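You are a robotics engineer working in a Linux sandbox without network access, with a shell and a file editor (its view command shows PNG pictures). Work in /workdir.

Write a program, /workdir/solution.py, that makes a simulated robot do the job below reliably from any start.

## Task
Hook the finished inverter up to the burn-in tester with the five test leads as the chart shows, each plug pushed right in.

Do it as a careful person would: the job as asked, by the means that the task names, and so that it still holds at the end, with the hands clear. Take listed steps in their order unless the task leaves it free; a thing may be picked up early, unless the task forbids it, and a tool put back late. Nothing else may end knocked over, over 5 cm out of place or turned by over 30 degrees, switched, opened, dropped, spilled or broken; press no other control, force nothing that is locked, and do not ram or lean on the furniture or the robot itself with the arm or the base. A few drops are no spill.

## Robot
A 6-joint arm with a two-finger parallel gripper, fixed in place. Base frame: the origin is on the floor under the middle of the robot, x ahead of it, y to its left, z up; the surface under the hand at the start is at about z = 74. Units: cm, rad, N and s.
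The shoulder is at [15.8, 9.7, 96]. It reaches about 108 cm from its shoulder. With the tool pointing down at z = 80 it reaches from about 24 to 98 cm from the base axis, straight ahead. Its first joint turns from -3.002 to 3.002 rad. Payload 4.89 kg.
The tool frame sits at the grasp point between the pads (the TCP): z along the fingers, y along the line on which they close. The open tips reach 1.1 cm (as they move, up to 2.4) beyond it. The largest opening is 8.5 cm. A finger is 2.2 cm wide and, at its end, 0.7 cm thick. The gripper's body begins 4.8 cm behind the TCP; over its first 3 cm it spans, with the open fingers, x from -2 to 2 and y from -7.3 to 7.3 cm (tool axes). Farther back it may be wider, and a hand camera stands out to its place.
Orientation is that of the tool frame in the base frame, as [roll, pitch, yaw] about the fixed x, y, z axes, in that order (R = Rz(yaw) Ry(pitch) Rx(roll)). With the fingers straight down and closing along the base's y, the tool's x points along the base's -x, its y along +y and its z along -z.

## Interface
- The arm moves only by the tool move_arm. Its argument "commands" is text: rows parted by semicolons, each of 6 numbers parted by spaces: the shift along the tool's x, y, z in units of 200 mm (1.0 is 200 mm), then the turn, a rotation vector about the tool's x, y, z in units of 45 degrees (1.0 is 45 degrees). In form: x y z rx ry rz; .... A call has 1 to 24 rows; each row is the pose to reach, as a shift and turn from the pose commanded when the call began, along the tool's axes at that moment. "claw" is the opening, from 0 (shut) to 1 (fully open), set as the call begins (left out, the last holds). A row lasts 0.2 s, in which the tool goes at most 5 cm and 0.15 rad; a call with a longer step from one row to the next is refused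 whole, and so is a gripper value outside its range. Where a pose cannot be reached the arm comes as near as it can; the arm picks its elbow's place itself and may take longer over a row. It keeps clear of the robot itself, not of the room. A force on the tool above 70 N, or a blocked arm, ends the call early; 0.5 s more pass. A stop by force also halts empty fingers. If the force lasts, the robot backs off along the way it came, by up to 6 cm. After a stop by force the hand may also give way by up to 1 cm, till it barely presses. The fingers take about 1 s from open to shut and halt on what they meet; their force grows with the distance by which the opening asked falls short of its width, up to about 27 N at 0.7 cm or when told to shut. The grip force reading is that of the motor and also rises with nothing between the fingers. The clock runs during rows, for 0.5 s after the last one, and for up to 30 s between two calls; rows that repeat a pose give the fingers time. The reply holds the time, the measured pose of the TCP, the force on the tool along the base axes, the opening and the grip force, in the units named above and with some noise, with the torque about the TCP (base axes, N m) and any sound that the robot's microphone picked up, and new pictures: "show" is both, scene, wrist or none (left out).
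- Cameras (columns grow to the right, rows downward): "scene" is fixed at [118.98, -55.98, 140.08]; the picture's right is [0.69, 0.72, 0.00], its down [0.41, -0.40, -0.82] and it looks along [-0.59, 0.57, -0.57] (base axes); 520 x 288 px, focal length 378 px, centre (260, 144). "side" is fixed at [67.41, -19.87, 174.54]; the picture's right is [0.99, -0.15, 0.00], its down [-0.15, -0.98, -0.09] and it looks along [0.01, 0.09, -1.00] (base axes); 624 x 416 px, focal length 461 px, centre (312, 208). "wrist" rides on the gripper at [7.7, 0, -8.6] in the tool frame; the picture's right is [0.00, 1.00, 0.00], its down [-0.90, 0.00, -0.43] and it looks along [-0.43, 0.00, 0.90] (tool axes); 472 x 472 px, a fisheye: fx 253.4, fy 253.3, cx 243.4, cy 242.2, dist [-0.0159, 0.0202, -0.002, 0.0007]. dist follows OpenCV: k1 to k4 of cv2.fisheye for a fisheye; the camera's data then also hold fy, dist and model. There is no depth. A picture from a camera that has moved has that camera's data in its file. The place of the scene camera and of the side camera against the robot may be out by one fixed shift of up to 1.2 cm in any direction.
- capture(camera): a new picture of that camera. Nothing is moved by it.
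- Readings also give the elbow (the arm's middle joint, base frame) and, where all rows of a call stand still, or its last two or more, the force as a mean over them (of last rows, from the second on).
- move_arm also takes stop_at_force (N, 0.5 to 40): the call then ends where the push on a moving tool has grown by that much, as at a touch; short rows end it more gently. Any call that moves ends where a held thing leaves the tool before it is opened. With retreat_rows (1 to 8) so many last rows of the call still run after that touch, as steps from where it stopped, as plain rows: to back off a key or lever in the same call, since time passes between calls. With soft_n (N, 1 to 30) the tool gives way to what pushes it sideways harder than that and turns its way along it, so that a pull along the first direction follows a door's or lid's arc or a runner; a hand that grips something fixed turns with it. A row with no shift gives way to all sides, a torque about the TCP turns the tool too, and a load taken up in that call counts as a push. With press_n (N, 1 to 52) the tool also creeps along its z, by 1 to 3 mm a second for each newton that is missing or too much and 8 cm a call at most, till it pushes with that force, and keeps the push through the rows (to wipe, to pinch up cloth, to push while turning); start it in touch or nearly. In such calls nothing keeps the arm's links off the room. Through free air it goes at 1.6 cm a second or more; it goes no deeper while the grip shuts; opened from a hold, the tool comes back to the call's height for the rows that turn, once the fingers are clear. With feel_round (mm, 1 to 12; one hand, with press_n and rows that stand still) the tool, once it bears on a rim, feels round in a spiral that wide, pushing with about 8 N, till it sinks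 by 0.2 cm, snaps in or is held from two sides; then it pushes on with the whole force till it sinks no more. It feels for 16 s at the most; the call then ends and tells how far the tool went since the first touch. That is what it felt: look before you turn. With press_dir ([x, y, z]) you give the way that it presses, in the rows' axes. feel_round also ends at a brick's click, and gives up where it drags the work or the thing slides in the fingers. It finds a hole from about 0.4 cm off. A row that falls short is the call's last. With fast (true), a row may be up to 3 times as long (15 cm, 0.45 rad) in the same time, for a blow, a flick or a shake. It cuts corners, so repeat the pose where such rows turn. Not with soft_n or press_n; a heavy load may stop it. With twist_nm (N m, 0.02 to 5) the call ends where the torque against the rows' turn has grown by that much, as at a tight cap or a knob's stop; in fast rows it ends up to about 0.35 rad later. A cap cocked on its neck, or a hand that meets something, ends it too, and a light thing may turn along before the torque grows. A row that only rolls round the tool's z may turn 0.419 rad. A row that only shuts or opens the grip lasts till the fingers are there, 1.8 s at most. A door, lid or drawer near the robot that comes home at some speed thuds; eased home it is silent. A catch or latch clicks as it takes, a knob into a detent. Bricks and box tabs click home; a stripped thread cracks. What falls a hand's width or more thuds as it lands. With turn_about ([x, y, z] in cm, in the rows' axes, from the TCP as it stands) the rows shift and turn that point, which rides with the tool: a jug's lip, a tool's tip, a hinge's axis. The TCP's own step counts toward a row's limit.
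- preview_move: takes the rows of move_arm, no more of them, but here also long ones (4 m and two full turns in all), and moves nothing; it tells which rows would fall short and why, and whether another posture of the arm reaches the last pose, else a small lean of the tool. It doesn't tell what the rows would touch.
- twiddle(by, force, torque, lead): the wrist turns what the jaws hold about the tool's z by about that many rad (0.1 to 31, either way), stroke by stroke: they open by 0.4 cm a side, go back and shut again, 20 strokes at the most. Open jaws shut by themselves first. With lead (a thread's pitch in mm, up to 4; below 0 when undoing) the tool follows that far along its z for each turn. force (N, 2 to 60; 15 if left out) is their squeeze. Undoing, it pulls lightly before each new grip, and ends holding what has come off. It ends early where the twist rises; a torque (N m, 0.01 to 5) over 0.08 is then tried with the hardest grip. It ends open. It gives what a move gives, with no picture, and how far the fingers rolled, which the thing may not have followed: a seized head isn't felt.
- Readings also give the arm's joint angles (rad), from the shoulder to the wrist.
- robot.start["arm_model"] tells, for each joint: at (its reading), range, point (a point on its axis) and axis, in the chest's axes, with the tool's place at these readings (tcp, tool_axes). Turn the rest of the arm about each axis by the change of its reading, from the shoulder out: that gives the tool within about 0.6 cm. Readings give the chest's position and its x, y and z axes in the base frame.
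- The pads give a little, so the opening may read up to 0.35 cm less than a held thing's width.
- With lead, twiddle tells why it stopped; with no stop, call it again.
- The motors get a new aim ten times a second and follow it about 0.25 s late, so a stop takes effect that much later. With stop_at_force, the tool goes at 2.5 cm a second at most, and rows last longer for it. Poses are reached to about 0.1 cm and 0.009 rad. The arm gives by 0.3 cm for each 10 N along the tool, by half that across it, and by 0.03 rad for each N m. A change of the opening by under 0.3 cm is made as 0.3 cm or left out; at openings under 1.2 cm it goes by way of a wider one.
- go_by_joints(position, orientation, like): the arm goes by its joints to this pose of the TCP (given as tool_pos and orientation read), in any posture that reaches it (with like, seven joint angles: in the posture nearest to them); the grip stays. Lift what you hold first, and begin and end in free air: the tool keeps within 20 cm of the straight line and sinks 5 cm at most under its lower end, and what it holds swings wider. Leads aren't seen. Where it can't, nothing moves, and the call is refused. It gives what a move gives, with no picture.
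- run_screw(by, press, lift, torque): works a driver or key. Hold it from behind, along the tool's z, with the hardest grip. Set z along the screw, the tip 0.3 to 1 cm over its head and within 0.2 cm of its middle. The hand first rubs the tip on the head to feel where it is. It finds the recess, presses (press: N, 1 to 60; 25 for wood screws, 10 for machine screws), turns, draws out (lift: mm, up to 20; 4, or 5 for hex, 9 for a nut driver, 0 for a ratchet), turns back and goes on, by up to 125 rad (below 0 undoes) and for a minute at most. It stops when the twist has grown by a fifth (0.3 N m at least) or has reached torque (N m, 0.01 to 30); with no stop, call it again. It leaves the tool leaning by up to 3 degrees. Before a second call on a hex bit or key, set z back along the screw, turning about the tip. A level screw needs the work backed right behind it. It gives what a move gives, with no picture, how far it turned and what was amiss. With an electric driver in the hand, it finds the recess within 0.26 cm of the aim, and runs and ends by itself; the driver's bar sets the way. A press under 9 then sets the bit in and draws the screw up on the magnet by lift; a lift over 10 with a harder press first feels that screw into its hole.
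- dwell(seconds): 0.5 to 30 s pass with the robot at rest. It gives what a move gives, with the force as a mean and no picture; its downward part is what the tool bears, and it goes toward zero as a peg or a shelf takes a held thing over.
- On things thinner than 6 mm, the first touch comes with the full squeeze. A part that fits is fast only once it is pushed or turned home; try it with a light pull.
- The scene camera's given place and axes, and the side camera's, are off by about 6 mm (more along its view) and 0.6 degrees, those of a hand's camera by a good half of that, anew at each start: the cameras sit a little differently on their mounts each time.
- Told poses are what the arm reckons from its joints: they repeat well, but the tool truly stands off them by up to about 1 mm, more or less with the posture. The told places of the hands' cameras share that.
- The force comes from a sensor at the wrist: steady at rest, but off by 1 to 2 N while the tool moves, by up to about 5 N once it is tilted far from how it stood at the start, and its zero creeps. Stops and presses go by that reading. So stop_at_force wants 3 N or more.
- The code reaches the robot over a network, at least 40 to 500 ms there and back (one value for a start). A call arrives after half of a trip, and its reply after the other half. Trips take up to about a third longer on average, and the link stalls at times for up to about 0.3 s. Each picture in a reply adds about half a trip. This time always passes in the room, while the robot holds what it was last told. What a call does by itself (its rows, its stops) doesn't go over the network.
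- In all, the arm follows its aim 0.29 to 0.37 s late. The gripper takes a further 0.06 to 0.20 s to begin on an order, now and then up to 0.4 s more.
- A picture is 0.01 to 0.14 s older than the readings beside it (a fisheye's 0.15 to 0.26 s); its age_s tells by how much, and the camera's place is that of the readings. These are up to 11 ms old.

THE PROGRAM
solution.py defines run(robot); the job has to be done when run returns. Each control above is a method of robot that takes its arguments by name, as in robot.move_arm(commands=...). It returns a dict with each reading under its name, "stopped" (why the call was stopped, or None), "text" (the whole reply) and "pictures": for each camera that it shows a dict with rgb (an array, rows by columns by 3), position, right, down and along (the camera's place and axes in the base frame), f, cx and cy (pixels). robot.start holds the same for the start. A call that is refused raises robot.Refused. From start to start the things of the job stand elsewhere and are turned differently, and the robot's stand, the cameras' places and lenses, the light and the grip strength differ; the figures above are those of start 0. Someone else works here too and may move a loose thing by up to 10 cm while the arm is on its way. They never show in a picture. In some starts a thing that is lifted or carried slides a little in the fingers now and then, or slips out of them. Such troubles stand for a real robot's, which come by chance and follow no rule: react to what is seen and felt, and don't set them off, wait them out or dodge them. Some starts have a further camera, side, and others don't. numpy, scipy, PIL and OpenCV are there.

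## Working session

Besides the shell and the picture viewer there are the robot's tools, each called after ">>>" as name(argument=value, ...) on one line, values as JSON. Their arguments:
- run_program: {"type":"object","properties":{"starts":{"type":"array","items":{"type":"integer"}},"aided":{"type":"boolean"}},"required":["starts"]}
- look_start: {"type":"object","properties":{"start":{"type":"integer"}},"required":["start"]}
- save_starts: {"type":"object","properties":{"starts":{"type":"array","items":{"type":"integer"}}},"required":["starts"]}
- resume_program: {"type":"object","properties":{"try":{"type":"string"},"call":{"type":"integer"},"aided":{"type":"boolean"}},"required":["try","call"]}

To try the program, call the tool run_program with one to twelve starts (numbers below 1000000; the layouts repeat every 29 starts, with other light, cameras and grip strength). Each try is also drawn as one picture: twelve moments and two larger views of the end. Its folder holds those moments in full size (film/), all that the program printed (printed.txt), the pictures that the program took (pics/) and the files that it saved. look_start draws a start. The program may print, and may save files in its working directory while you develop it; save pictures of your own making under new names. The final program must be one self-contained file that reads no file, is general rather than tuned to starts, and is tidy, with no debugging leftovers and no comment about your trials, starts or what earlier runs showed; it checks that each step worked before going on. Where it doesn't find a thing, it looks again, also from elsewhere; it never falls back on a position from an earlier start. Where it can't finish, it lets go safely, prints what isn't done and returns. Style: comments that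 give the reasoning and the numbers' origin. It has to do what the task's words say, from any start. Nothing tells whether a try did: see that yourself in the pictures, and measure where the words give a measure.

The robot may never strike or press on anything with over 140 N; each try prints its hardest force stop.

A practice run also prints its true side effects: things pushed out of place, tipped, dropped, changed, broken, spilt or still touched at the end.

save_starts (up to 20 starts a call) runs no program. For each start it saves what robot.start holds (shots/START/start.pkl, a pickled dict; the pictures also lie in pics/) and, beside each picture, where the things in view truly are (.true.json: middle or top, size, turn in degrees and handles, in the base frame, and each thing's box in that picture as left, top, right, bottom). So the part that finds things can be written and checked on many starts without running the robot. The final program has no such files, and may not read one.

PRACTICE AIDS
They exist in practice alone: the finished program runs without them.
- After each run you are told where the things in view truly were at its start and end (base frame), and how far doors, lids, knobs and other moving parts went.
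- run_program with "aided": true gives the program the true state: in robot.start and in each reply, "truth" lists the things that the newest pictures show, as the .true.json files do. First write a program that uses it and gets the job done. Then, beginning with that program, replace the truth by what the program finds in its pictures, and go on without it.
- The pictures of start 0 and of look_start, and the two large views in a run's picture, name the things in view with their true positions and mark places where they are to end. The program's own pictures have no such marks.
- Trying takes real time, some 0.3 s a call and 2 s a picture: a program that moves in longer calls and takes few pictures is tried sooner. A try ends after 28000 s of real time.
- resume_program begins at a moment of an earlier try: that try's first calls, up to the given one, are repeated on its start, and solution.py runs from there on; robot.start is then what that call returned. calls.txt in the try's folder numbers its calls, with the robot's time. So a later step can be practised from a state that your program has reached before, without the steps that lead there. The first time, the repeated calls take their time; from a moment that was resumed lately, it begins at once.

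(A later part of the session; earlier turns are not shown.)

>>> run_program(starts=[494,495,496,497,498,499,500,501,502,503,504,505])

```text
start 494: the program ran to its end; ended at 616 s after 219 calls; force stops 0; side effects: none; picture: runs/076_start494/film.png
truly, at the start (base frame, cm): red test lead middle [69.0, -19.7, 75.1]; red plug middle [48.5, -19.8, 76.9], turned 0.0 degrees; red plug middle [89.5, -19.8, 76.9], turned 180.0 degrees; black test lead middle [69.0, -16.9, 75.0]; black plug middle [45.9, -17.1, 76.9], turned 0.0 degrees; black plug middle [92.1, -17.1, 76.9], turned 180.0 degrees; brown test lead middle [69.0, -14.3, 75.1]; brown plug middle [48.5, -14.4, 76.9], turned 0.0 degrees; brown plug middle [89.5, -14.4, 76.9], turned 180.0 degrees; blue test lead middle [69.0, -11.5, 75.0]; blue plug middle [45.9, -11.7, 76.9], turned 0.0 degrees; blue plug middle [92.1, -11.7, 76.9], turned -180.0 degrees; green test lead middle [69.0, -8.9, 75.1]; green plug middle [48.5, -9.0, 76.9], turned 0.0 degrees; green plug middle [89.5, -9.0, 76.9], turned 180.0 degrees; finished inverter middle [55.5, 1.6, 76.6], turned 0.0 degrees
truly, at the end (base frame, cm): red test lead middle [60.8, -6.2, 77.6]; red plug middle [47.9, -1.4, 79.9], turned -72.0 degrees; red plug middle [74.5, 4.8, 79.9], turned -144.0 degrees; black test lead middle [64.7, -7.4, 77.9]; black plug middle [52.1, -1.4, 79.9], turned -65.0 degrees; black plug middle [79.8, 4.8, 80.0], turned -148.0 degrees; brown test lead middle [71.0, -9.2, 77.3]; brown plug middle [56.3, -1.4, 79.9], turned -69.0 degrees; brown plug middle [85.2, -1.4, 79.9], turned -103.0 degrees; blue test lead middle [68.0, -11.5, 76.3]; blue plug middle [60.5, -1.4, 79.9], turned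 -74.0 degrees; blue plug middle [79.8, -1.4, 79.9], turned -112.0 degrees; green test lead middle [68.6, -10.4, 76.5]; green plug middle [64.7, -1.4, 79.9], turned -75.0 degrees; green plug middle [74.5, -1.4, 79.9], turned -107.0 degrees; burn-in tester middle [82.5, 1.6, 76.6], turned 0.0 degrees
All five leads are plugged in.

start 495: the program ran to its end; ended at 638 s after 238 calls; force stops 0; side effects: none; picture: runs/076_start495/film.png
truly, at the start (base frame, cm): red test lead middle [79.0, -4.7, 75.1]; red plug middle [58.5, -4.8, 76.9], turned 0.0 degrees; red plug middle [99.5, -4.8, 76.9], turned 180.0 degrees; black test lead middle [79.0, -1.9, 75.0]; black plug middle [55.9, -2.1, 76.9], turned 0.0 degrees; black plug middle [102.1, -2.1, 76.9], turned 180.0 degrees; brown test lead middle [79.0, 0.7, 75.1]; brown plug middle [58.5, 0.6, 76.9], turned 0.0 degrees; brown plug middle [99.5, 0.6, 76.9], turned 180.0 degrees; blue test lead middle [79.0, 3.5, 75.0]; blue plug middle [55.9, 3.3, 76.9], turned 0.0 degrees; blue plug middle [102.1, 3.3, 76.9], turned -180.0 degrees; green test lead middle [79.0, 6.1, 75.1]; green plug middle [58.5, 6.0, 76.9], turned 0.0 degrees; green plug middle [99.5, 6.0, 76.9], turned 180.0 degrees; finished inverter middle [65.5, 16.6, 76.6], turned 0.0 degrees
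truly, at the end (base frame, cm): red test lead middle [70.8, 8.8, 77.5]; red plug middle [57.9, 13.6, 79.9], turned -71.0 degrees; red plug middle [84.5, 19.8, 79.9], turned -140.0 degrees; black test lead middle [77.2, 7.3, 77.6]; black plug middle [62.1, 13.6, 79.9], turned -64.0 degrees; black plug middle [89.8, 19.8, 79.9], turned -138.0 degrees; brown test lead middle [80.8, 6.0, 76.9]; brown plug middle [66.3, 13.6, 79.9], turned -67.0 degrees; brown plug middle [95.2, 13.6, 79.9], turned -110.0 degrees; blue test lead middle [76.2, 4.0, 76.7]; blue plug middle [70.5, 13.6, 79.9], turned -75.0 degrees; blue plug middle [89.8, 13.6, 79.9], turned -111.0 degrees; green test lead middle [79.2, 5.0, 76.4]; green plug middle [74.7, 13.6, 79.9], turned -77.0 degrees; green plug middle [84.5, 13.6, 79.9], turned -102.0 degrees; burn-in tester middle [92.5, 16.6, 76.6], turned 0.0 degrees
All five leads are plugged in.

start 496: the program ran to its end; ended at 602 s after 226 calls; force stops 0; side effects: none; picture: runs/076_start496/film.png
truly, at the start (base frame, cm): red test lead middle [74.0, -14.7, 75.1]; red plug middle [53.5, -14.8, 76.9], turned 0.0 degrees; red plug middle [94.5, -14.8, 76.9], turned 180.0 degrees; black test lead middle [74.0, -11.9, 75.0]; black plug middle [50.9, -12.1, 76.9], turned 0.0 degrees; black plug middle [97.1, -12.1, 76.9], turned 180.0 degrees; brown test lead middle [74.0, -9.3, 75.1]; brown plug middle [53.5, -9.4, 76.9], turned 0.0 degrees; brown plug middle [94.5, -9.4, 76.9], turned 180.0 degrees; blue test lead middle [74.0, -6.5, 75.0]; blue plug middle [50.9, -6.7, 76.9], turned 0.0 degrees; blue plug middle [97.1, -6.7, 76.9], turned -180.0 degrees; green test lead middle [74.0, -3.9, 75.1]; green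 plug middle [53.5, -4.0, 76.9], turned 0.0 degrees; green plug middle [94.5, -4.0, 76.9], turned 180.0 degrees
truly, at the end (base frame, cm): red test lead middle [65.9, -1.1, 77.4]; red plug middle [52.9, 3.6, 79.9], turned -71.0 degrees; red plug middle [79.5, 9.8, 79.9], turned -143.0 degrees; black test lead middle [72.7, -2.4, 77.5]; black plug middle [57.1, 3.6, 79.9], turned -57.0 degrees; black plug middle [84.8, 9.8, 79.9], turned -140.0 degrees; brown test lead middle [75.7, -4.0, 76.8]; brown plug middle [61.3, 3.6, 79.9], turned -67.0 degrees; brown plug middle [90.2, 3.6, 79.9], turned -112.0 degrees; blue test lead middle [72.3, -6.7, 76.8]; blue plug middle [65.5, 3.6, 79.9], turned -77.0 degrees; blue plug middle [84.8, 3.6, 79.9], turned -110.0 degrees; green test lead middle [74.2, -4.8, 76.3]; green plug middle [69.7, 3.6, 79.9], turned -77.0 degrees; green plug middle [79.5, 3.6, 79.9], turned -104.0 degrees; burn-in tester middle [87.5, 6.6, 76.6], turned 0.0 degrees
All five leads are plugged in.

start 497: the program ran to its end; ended at 551 s after 188 calls; force stops 0; side effects: none; picture: runs/076_start497/film.png
truly, at the start (base frame, cm): red test lead middle [74.0, -19.7, 75.1]; red plug middle [53.5, -19.8, 76.9], turned 0.0 degrees; red plug middle [94.5, -19.8, 76.9], turned 180.0 degrees; black test lead middle [74.0, -16.9, 75.0]; black plug middle [50.9, -17.1, 76.9], turned 0.0 degrees; black plug middle [97.1, -17.1, 76.9], turned 180.0 degrees; brown test lead middle [74.0, -14.3, 75.1]; brown plug middle [53.5, -14.4, 76.9], turned 0.0 degrees; brown plug middle [94.5, -14.4, 76.9], turned 180.0 degrees; blue test lead middle [74.0, -11.5, 75.0]; blue plug middle [50.9, -11.7, 76.9], turned 0.0 degrees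; blue plug middle [97.1, -11.7, 76.9], turned -180.0 degrees; green test lead middle [74.0, -8.9, 75.1]; green plug middle [53.5, -9.0, 76.9], turned 0.0 degrees; green plug middle [94.5, -9.0, 76.9], turned 180.0 degrees; finished inverter middle [60.5, 1.6, 76.6], turned 0.0 degrees
truly, at the end (base frame, cm): red test lead middle [65.8, -6.1, 77.4]; red plug middle [52.9, -1.4, 79.9], turned -71.0 degrees; red plug middle [79.5, 4.8, 79.9], turned -144.0 degrees; black test lead middle [72.6, -7.5, 77.6]; black plug middle [57.1, -1.4, 79.9], turned -55.0 degrees; black plug middle [84.8, 4.8, 79.9], turned -141.0 degrees; brown test lead middle [75.8, -9.0, 76.9]; brown plug middle [61.3, -1.4, 79.9], turned -68.0 degrees; brown plug middle [90.2, -1.4, 79.9], turned -109.0 degrees; blue test lead middle [71.4, -11.0, 76.7]; blue plug middle [65.5, -1.4, 79.9], turned -74.0 degrees; blue plug middle [84.8, -1.4, 79.9], turned -108.0 degrees; green test lead middle [74.2, -10.0, 76.4]; green plug middle [69.7, -1.4, 79.9], turned -75.0 degrees; green plug middle [79.5, -1.4, 79.9], turned -105.0 degrees; burn-in tester middle [87.5, 1.6, 76.6], turned 0.0 degrees
All five leads are plugged in.

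start 498: the program ran to its end; ended at 536 s after 196 calls; force stops 0; side effects: none; picture: runs/076_start498/film.png
truly, at the start (base frame, cm): red test lead middle [74.0, -9.7, 75.1]; red plug middle [53.5, -9.8, 76.9], turned 0.0 degrees; red plug middle [94.5, -9.8, 76.9], turned 180.0 degrees; black test lead middle [74.0, -6.9, 75.0]; black plug middle [50.9, -7.1, 76.9], turned 0.0 degrees; black plug middle [97.1, -7.1, 76.9], turned 180.0 degrees; brown test lead middle [74.0, -4.3, 75.1]; brown plug middle [53.5, -4.4, 76.9], turned 0.0 degrees; brown plug middle [94.5, -4.4, 76.9], turned 180.0 degrees; blue test lead middle [74.0, -1.5, 75.0]; blue plug middle [50.9, -1.7, 76.9], turned 0.0 degrees; blue plug middle [97.1, -1.7, 76.9], turned -180.0 degrees; green test lead middle [74.0, 1.1, 75.1]; green plug middle [53.5, 1.0, 76.9], turned 0.0 degrees; green plug middle [94.5, 1.0, 76.9], turned 180.0 degrees; door lever middle [13.9, 42.2, 102.1], turned to -0.0 degrees (shut 0.0, open 40.0)
truly, at the end (base frame, cm): red test lead middle [65.9, 3.9, 77.4]; red plug middle [52.9, 8.6, 79.9], turned -70.0 degrees; red plug middle [79.5, 14.8, 79.9], turned -145.0 degrees; black test lead middle [72.7, 2.6, 77.5]; black plug middle [57.1, 8.6, 79.9], turned -57.0 degrees; black plug middle [84.8, 14.8, 79.9], turned -141.0 degrees; brown test lead middle [75.7, 1.0, 76.8]; brown plug middle [61.3, 8.6, 79.9], turned -68.0 degrees; brown plug middle [90.2, 8.6, 79.9], turned -113.0 degrees; blue test lead middle [72.3, -1.7, 76.8]; blue plug middle [65.5, 8.6, 79.9], turned -74.0 degrees; blue plug middle [84.8, 8.6, 79.9], turned -108.0 degrees; green test lead middle [74.3, 0.1, 76.4]; green plug middle [69.7, 8.6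, 79.9], turned -75.0 degrees; green plug middle [79.5, 8.6, 79.9], turned -104.0 degrees; burn-in tester middle [87.5, 11.6, 76.6], turned 0.0 degrees
truly, parts that move: door lever turns from 0 (shut) to 40 (open) degrees: -0 at the start, -0 to -0 on the way, -0 at the end; light switch rocker turns from -7 (shut) to 7 (open) degrees: 7 at the start, 7 to 7 on the way, 7 at the end
All five leads are plugged in.

start 499: the program ran to its end; ended at 681 s after 233 calls; force stops 0; side effects: none; picture: runs/076_start499/film.png
truly, at the start (base frame, cm): red test lead middle [69.0, -9.7, 75.1]; red plug middle [48.5, -9.8, 76.9], turned 0.0 degrees; red plug middle [89.5, -9.8, 76.9], turned 180.0 degrees; black test lead middle [69.0, -6.9, 75.0]; black plug middle [45.9, -7.1, 76.9], turned 0.0 degrees; black plug middle [92.1, -7.1, 76.9], turned 180.0 degrees; brown test lead middle [69.0, -4.3, 75.1]; brown plug middle [48.5, -4.4, 76.9], turned 0.0 degrees; brown plug middle [89.5, -4.4, 76.9], turned 180.0 degrees; blue test lead middle [69.0, -1.5, 75.0]; blue plug middle [45.9, -1.7, 76.9], turned 0.0 degrees; blue plug middle [92.1, -1.7, 76.9], turned -180.0 degrees; green test lead middle [69.0, 1.1, 75.1]; green plug middle [48.5, 1.0, 76.9], turned 0.0 degrees; green plug middle [89.5, 1.0, 76.9], turned 180.0 degrees
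truly, at the end (base frame, cm): red test lead middle [60.9, 3.9, 77.4]; red plug middle [47.9, 8.6, 79.9], turned -70.0 degrees; red plug middle [74.5, 14.8, 79.9], turned -144.0 degrees; black test lead middle [67.6, 2.7, 77.5]; black plug middle [52.1, 8.6, 79.9], turned -58.0 degrees; black plug middle [79.8, 14.8, 79.9], turned -145.0 degrees; brown test lead middle [70.8, 1.0, 76.8]; brown plug middle [56.3, 8.6, 79.9], turned -67.0 degrees; brown plug middle [85.2, 8.6, 79.9], turned -111.0 degrees; blue test lead middle [67.2, -1.7, 76.8]; blue plug middle [60.5, 8.6, 79.9], turned -76.0 degrees; blue plug middle [79.8, 8.6, 79.9], turned -114.0 degrees; green test lead middle [69.2, 0.1, 76.3]; green plug middle [64.7, 8.6, 79.9], turned -77.0 degrees; green plug middle [74.5, 8.6, 79.9], turned -104.0 degrees; burn-in tester middle [82.5, 11.6, 76.6], turned 0.0 degrees
All five leads are plugged in.

start 500: the program ran to its end; ended at 518 s after 190 calls; force stops 0; side effects: none; picture: runs/076_start500/film.png
truly, at the start (base frame, cm): red test lead middle [79.0, -9.7, 75.1]; red plug middle [58.5, -9.8, 76.9], turned 0.0 degrees; red plug middle [99.5, -9.8, 76.9], turned 180.0 degrees; black test lead middle [79.0, -6.9, 75.0]; black plug middle [55.9, -7.1, 76.9], turned 0.0 degrees; black plug middle [102.1, -7.1, 76.9], turned 180.0 degrees; brown test lead middle [79.0, -4.3, 75.1]; brown plug middle [58.5, -4.4, 76.9], turned 0.0 degrees; brown plug middle [99.5, -4.4, 76.9], turned 180.0 degrees; blue test lead middle [79.0, -1.5, 75.0]; blue plug middle [55.9, -1.7, 76.9], turned 0.0 degrees; blue plug middle [102.1, -1.7, 76.9], turned -180.0 degrees; green test lead middle [79.0, 1.1, 75.1]; green plug middle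 [58.5, 1.0, 76.9], turned 0.0 degrees; green plug middle [99.5, 1.0, 76.9], turned 180.0 degrees; finished inverter middle [65.5, 11.6, 76.6], turned 0.0 degrees
truly, at the end (base frame, cm): red test lead middle [70.9, 3.9, 77.5]; red plug middle [57.9, 8.6, 79.9], turned -72.0 degrees; red plug middle [84.5, 14.8, 79.9], turned -145.0 degrees; black test lead middle [77.7, 2.9, 77.5]; black plug middle [62.1, 8.6, 79.9], turned -56.0 degrees; black plug middle [89.8, 14.8, 79.9], turned -149.0 degrees; brown test lead middle [80.7, 1.0, 76.8]; brown plug middle [66.3, 8.6, 79.9], turned -69.0 degrees; brown plug middle [95.2, 8.6, 79.9], turned -112.0 degrees; blue test lead middle [77.4, -1.7, 76.8]; blue plug middle [70.5, 8.6, 79.9], turned -73.0 degrees; blue plug middle [89.8, 8.6, 79.9], turned -110.0 degrees; green test lead middle [79.3, 0.1, 76.3]; green plug middle [74.7, 8.6, 79.9], turned -75.0 degrees; green plug middle [84.5, 8.6, 79.9], turned -106.0 degrees; burn-in tester middle [92.5, 11.6, 76.6], turned 0.0 degrees
All five leads are plugged in.

start 501: the program ran to its end; ended at 688 s after 247 calls; force stops 0; side effects: none; picture: runs/076_start501/film.png
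truly, at the start (base frame, cm): red test lead middle [74.0, 0.3, 75.1]; red plug middle [53.5, 0.2, 76.9], turned 0.0 degrees; red plug middle [94.5, 0.2, 76.9], turned 180.0 degrees; black test lead middle [74.0, 3.1, 75.0]; black plug middle [50.9, 2.9, 76.9], turned 0.0 degrees; black plug middle [97.1, 2.9, 76.9], turned 180.0 degrees; brown test lead middle [74.0, 5.7, 75.1]; brown plug middle [53.5, 5.6, 76.9], turned 0.0 degrees; brown plug middle [94.5, 5.6, 76.9], turned 180.0 degrees; blue test lead middle [74.0, 8.5, 75.0]; blue plug middle [50.9, 8.3, 76.9], turned 0.0 degrees; blue plug middle [97.1, 8.3, 76.9], turned -180.0 degrees; green test lead middle [74.0, 11.1, 75.1]; green plug middle [53.5, 11.0, 76.9], turned 0.0 degrees; green plug middle [94.5, 11.0, 76.9], turned 180.0 degrees; finished inverter middle [60.5, 21.6, 76.6], turned 0.0 degrees
truly, at the end (base frame, cm): red test lead middle [65.9, 13.9, 77.5]; red plug middle [52.9, 18.6, 79.9], turned -72.0 degrees; red plug middle [79.5, 24.8, 79.9], turned -145.0 degrees; black test lead middle [72.1, 12.6, 77.6]; black plug middle [57.1, 18.6, 80.0], turned -67.0 degrees; black plug middle [84.8, 24.8, 79.9], turned -143.0 degrees; brown test lead middle [74.1, 11.4, 77.5]; brown plug middle [61.3, 18.6, 79.9], turned -69.0 degrees; brown plug middle [90.2, 18.6, 79.9], turned -162.0 degrees; blue test lead middle [71.8, 8.5, 76.9]; blue plug middle [65.5, 18.6, 79.9], turned -75.0 degrees; blue plug middle [84.8, 18.6, 79.9], turned -110.0 degrees; green test lead middle [74.2, 10.0, 76.4]; green plug middle [69.7, 18.6, 79.9], turned -77.0 degrees; green plug middle [79.5, 18.6, 79.9], turned -104.0 degrees; burn-in tester middle [87.5, 21.6, 76.6], turned 0.0 degrees
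The brown lead's plug for the tester: the arm was stopped on its way: stopped in row 3: the held thing left the tool; the commanded pose is now the measured one.
The brown lead's plug for the tester: it is held awkwardly and is first laid on its box.
All five leads are plugged in.

start 502: the program ran to its end; ended at 611 s after 226 calls; force stops 0; side effects: none; picture: runs/076_start502/film.png
truly, at the start (base frame, cm): red test lead middle [79.0, -14.7, 75.1]; red plug middle [58.5, -14.8, 76.9], turned 0.0 degrees; red plug middle [99.5, -14.8, 76.9], turned 180.0 degrees; black test lead middle [79.0, -12.0, 75.0]; black plug middle [55.9, -12.1, 76.9], turned 0.0 degrees; black plug middle [102.1, -12.1, 76.9], turned 180.0 degrees; brown test lead middle [79.0, -9.3, 75.1]; brown plug middle [58.5, -9.4, 76.9], turned 0.0 degrees; brown plug middle [99.5, -9.4, 76.9], turned 180.0 degrees; blue test lead middle [79.0, -6.6, 75.0]; blue plug middle [55.9, -6.7, 76.9], turned 0.0 degrees; blue plug middle [102.1, -6.7, 76.9], turned 180.0 degrees; green test lead middle [79.0, -3.9, 75.1]; green plug middle [58.5, -4.0, 76.9], turned 0.0 degrees; green plug middle [99.5, -4.0, 76.9], turned 180.0 degrees; finished inverter middle [65.5, 6.6, 76.6], turned 0.0 degrees
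truly, at the end (base frame, cm): red test lead middle [70.9, -1.2, 77.4]; red plug middle [57.9, 3.6, 79.9], turned -70.0 degrees; red plug middle [84.5, 9.8, 79.9], turned -144.0 degrees; black test lead middle [77.3, -2.6, 77.6]; black plug middle [62.1, 3.6, 79.9], turned -58.0 degrees; black plug middle [89.8, 9.8, 79.9], turned -140.0 degrees; brown test lead middle [80.7, -4.1, 76.9]; brown plug middle [66.3, 3.6, 79.9], turned -68.0 degrees; brown plug middle [95.2, 3.6, 79.9], turned -111.0 degrees; blue test lead middle [76.3, -6.1, 76.7]; blue plug middle [70.5, 3.6, 79.9], turned -75.0 degrees; blue plug middle [89.8, 3.6, 79.9], turned -113.0 degrees; green test lead middle [79.3, -5.1, 76.3]; green plug middle [74.7, 3.6, 79.9], turned -77.0 degrees; green plug middle [84.5, 3.6, 79.9], turned -103.0 degrees; burn-in tester middle [92.5, 6.6, 76.6], turned 0.0 degrees
All five leads are plugged in.

start 503: the program ran to its end; ended at 560 s after 201 calls; force stops 0; side effects: none; picture: runs/076_start503/film.png
truly, at the start (base frame, cm): red test lead middle [74.0, -4.7, 75.1]; red plug middle [53.5, -4.8, 76.9], turned 0.0 degrees; red plug middle [94.5, -4.8, 76.9], turned 180.0 degrees; black test lead middle [74.0, -1.9, 75.0]; black plug middle [50.9, -2.1, 76.9], turned 0.0 degrees; black plug middle [97.1, -2.1, 76.9], turned 180.0 degrees; brown test lead middle [74.0, 0.7, 75.1]; brown plug middle [53.5, 0.6, 76.9], turned 0.0 degrees; brown plug middle [94.5, 0.6, 76.9], turned 180.0 degrees; blue test lead middle [74.0, 3.5, 75.0]; blue plug middle [50.9, 3.3, 76.9], turned 0.0 degrees; blue plug middle [97.1, 3.3, 76.9], turned -180.0 degrees; green test lead middle [74.0, 6.1, 75.1]; green plug middle [53.5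, 6.0, 76.9], turned 0.0 degrees; green plug middle [94.5, 6.0, 76.9], turned 180.0 degrees
truly, at the end (base frame, cm): red test lead middle [65.9, 8.9, 77.4]; red plug middle [52.9, 13.6, 79.9], turned -71.0 degrees; red plug middle [79.5, 19.8, 79.9], turned -146.0 degrees; black test lead middle [72.2, 7.6, 77.5]; black plug middle [57.1, 13.6, 79.9], turned -67.0 degrees; black plug middle [84.8, 19.8, 79.9], turned -145.0 degrees; brown test lead middle [75.8, 6.0, 76.9]; brown plug middle [61.3, 13.6, 79.9], turned -68.0 degrees; brown plug middle [90.2, 13.6, 79.9], turned -109.0 degrees; blue test lead middle [71.9, 3.5, 76.8]; blue plug middle [65.5, 13.6, 79.9], turned -75.0 degrees; blue plug middle [84.8, 13.6, 79.9], turned -111.0 degrees; green test lead middle [74.2, 5.0, 76.4]; green plug middle [69.7, 13.6, 79.9], turned -76.0 degrees; green plug middle [79.5, 13.6, 79.9], turned -106.0 degrees; burn-in tester middle [87.5, 16.6, 76.6], turned 0.0 degrees
All five leads are plugged in.

start 504: the program ran to its end; ended at 601 s after 231 calls; force stops 0; side effects: none; picture: runs/076_start504/film.png
truly, at the start (base frame, cm): red test lead middle [74.0, -14.7, 75.1]; red plug middle [53.5, -14.8, 76.9], turned 0.0 degrees; red plug middle [94.5, -14.8, 76.9], turned 180.0 degrees; black test lead middle [74.0, -11.9, 75.0]; black plug middle [50.9, -12.1, 76.9], turned 0.0 degrees; black plug middle [97.1, -12.1, 76.9], turned 180.0 degrees; brown test lead middle [74.0, -9.3, 75.1]; brown plug middle [53.5, -9.4, 76.9], turned 0.0 degrees; brown plug middle [94.5, -9.4, 76.9], turned 180.0 degrees; blue test lead middle [74.0, -6.5, 75.0]; blue plug middle [50.9, -6.7, 76.9], turned 0.0 degrees; blue plug middle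 [97.1, -6.7, 76.9], turned -180.0 degrees; green test lead middle [74.0, -3.9, 75.1]; green plug middle [53.5, -4.0, 76.9], turned 0.0 degrees; green plug middle [94.5, -4.0, 76.9], turned 180.0 degrees; hook-up chart middle [74.0, 24.1, 87.3], turned 0.0 degrees
truly, at the end (base frame, cm): red test lead middle [65.9, -1.1, 77.5]; red plug middle [52.9, 3.6, 79.9], turned -72.0 degrees; red plug middle [79.5, 9.8, 79.9], turned -144.0 degrees; black test lead middle [72.8, -2.3, 77.5]; black plug middle [57.1, 3.6, 79.9], turned -56.0 degrees; black plug middle [84.8, 9.8, 79.9], turned -143.0 degrees; brown test lead middle [75.8, -4.0, 76.8]; brown plug middle [61.3, 3.6, 79.9], turned -68.0 degrees; brown plug middle [90.2, 3.6, 79.9], turned -110.0 degrees; blue test lead middle [72.5, -6.7, 76.8]; blue plug middle [65.5, 3.6, 79.9], turned -75.0 degrees; blue plug middle [84.8, 3.6, 79.9], turned -110.0 degrees; green test lead middle [74.2, -4.9, 76.3]; green plug middle [69.7, 3.6, 79.9], turned -77.0 degrees; green plug middle [79.5, 3.6, 79.9], turned -105.0 degrees; burn-in tester middle [87.5, 6.6, 76.6], turned 0.0 degrees
All five leads are plugged in.

start 505: the program ran to its end; ended at 492 s after 189 calls; force stops 0; side effects: none; picture: runs/076_start505/film.png
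truly, at the start (base frame, cm): red test lead middle [74.0, -19.7, 75.1]; red plug middle [53.5, -19.8, 76.9], turned 0.0 degrees; red plug middle [94.5, -19.8, 76.9], turned 180.0 degrees; black test lead middle [74.0, -16.9, 75.0]; black plug middle [50.9, -17.1, 76.9], turned 0.0 degrees; black plug middle [97.1, -17.1, 76.9], turned 180.0 degrees; brown test lead middle [74.0, -14.3, 75.1]; brown plug middle [53.5, -14.4, 76.9], turned 0.0 degrees; brown plug middle [94.5, -14.4, 76.9], turned 180.0 degrees; blue test lead middle [74.0, -11.5, 75.0]; blue plug middle [50.9, -11.7, 76.9], turned 0.0 degrees; blue plug middle [97.1, -11.7, 76.9], turned -180.0 degrees; green test lead middle [74.0, -8.9, 75.1]; green plug middle [53.5, -9.0, 76.9], turned 0.0 degrees; green plug middle [94.5, -9.0, 76.9], turned 180.0 degrees; hook-up chart middle [74.0, 19.1, 87.3], turned 0.0 degrees
truly, at the end (base frame, cm): red test lead middle [65.9, -6.1, 77.5]; red plug middle [52.9, -1.4, 79.9], turned -72.0 degrees; red plug middle [79.5, 4.8, 79.9], turned -145.0 degrees; black test lead middle [72.8, -7.3, 77.5]; black plug middle [57.1, -1.4, 79.9], turned -56.0 degrees; black plug middle [84.8, 4.8, 79.9], turned -143.0 degrees; brown test lead middle [75.7, -9.0, 76.9]; brown plug middle [61.3, -1.4, 79.9], turned -68.0 degrees; brown plug middle [90.2, -1.4, 79.9], turned -112.0 degrees; blue test lead middle [72.4, -11.7, 76.8]; blue plug middle [65.5, -1.4, 79.9], turned -74.0 degrees; blue plug middle [84.8, -1.4, 79.9], turned -108.0 degrees; green test lead middle [74.2, -10.0, 76.4]; green plug middle [69.7, -1.4, 79.9], turned -75.0 degrees; green plug middle [79.5, -1.4, 79.9], turned -106.0 degrees; burn-in tester middle [87.5, 1.6, 76.6], turned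 0.0 degrees
All five leads are plugged in.
```

View /workdir/runs/076_start501/film.png

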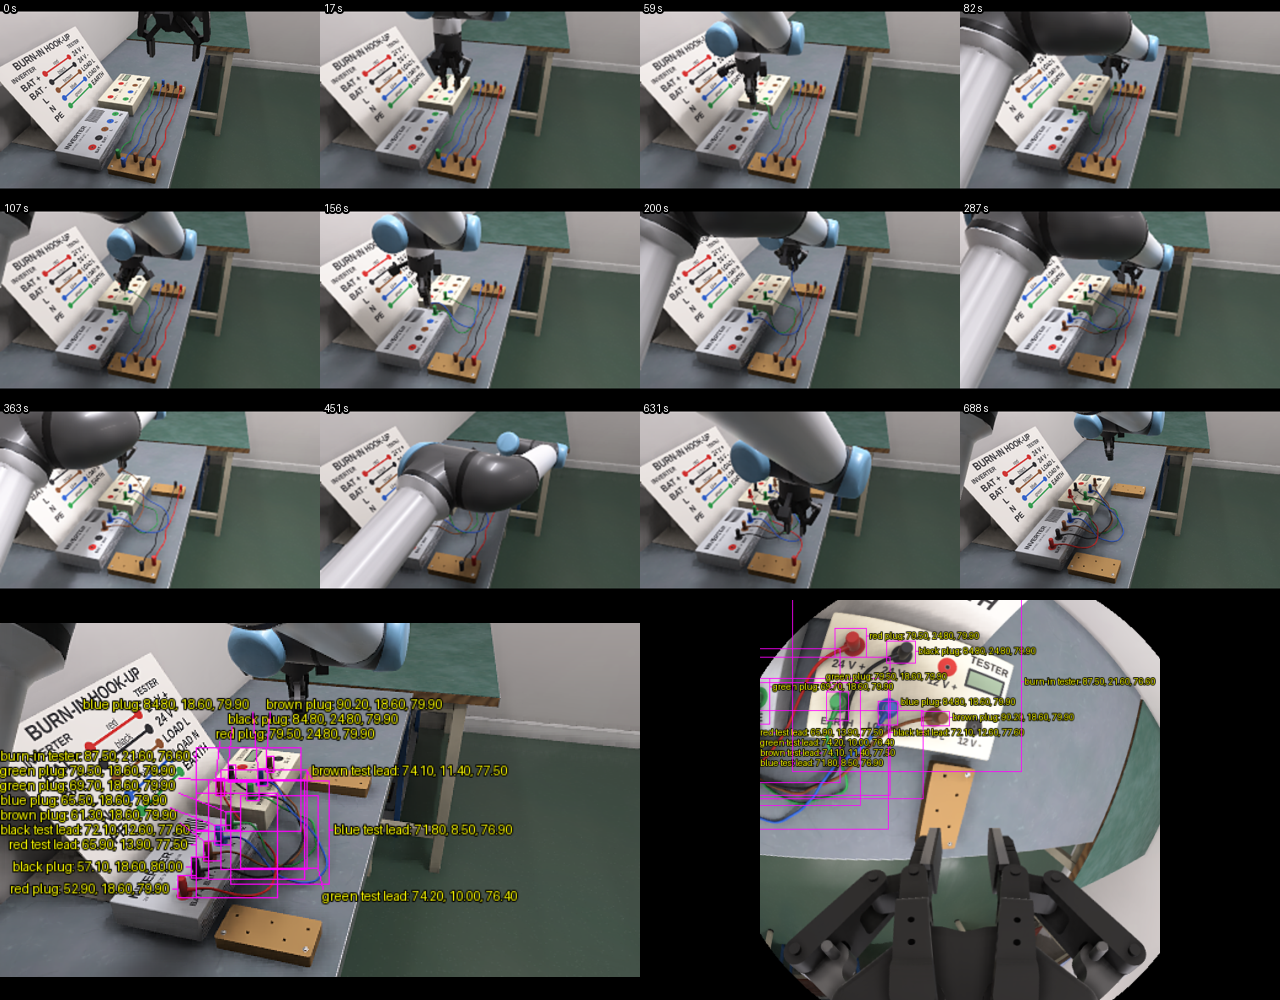

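```bash
cd /workdir && md5sum solution.py runs/076_start501/solution.py runs/073_start487/solution.py runs/072_start475/solution.py
```

```text
ee2bb7226af810f5e32b10bf9aa9ebd9  solution.py
ee2bb7226af810f5e32b10bf9aa9ebd9  runs/076_start501/solution.py
ee2bb7226af810f5e32b10bf9aa9ebd9  runs/073_start487/solution.py
ee2bb7226af810f5e32b10bf9aa9ebd9  runs/072_start475/solution.py
```

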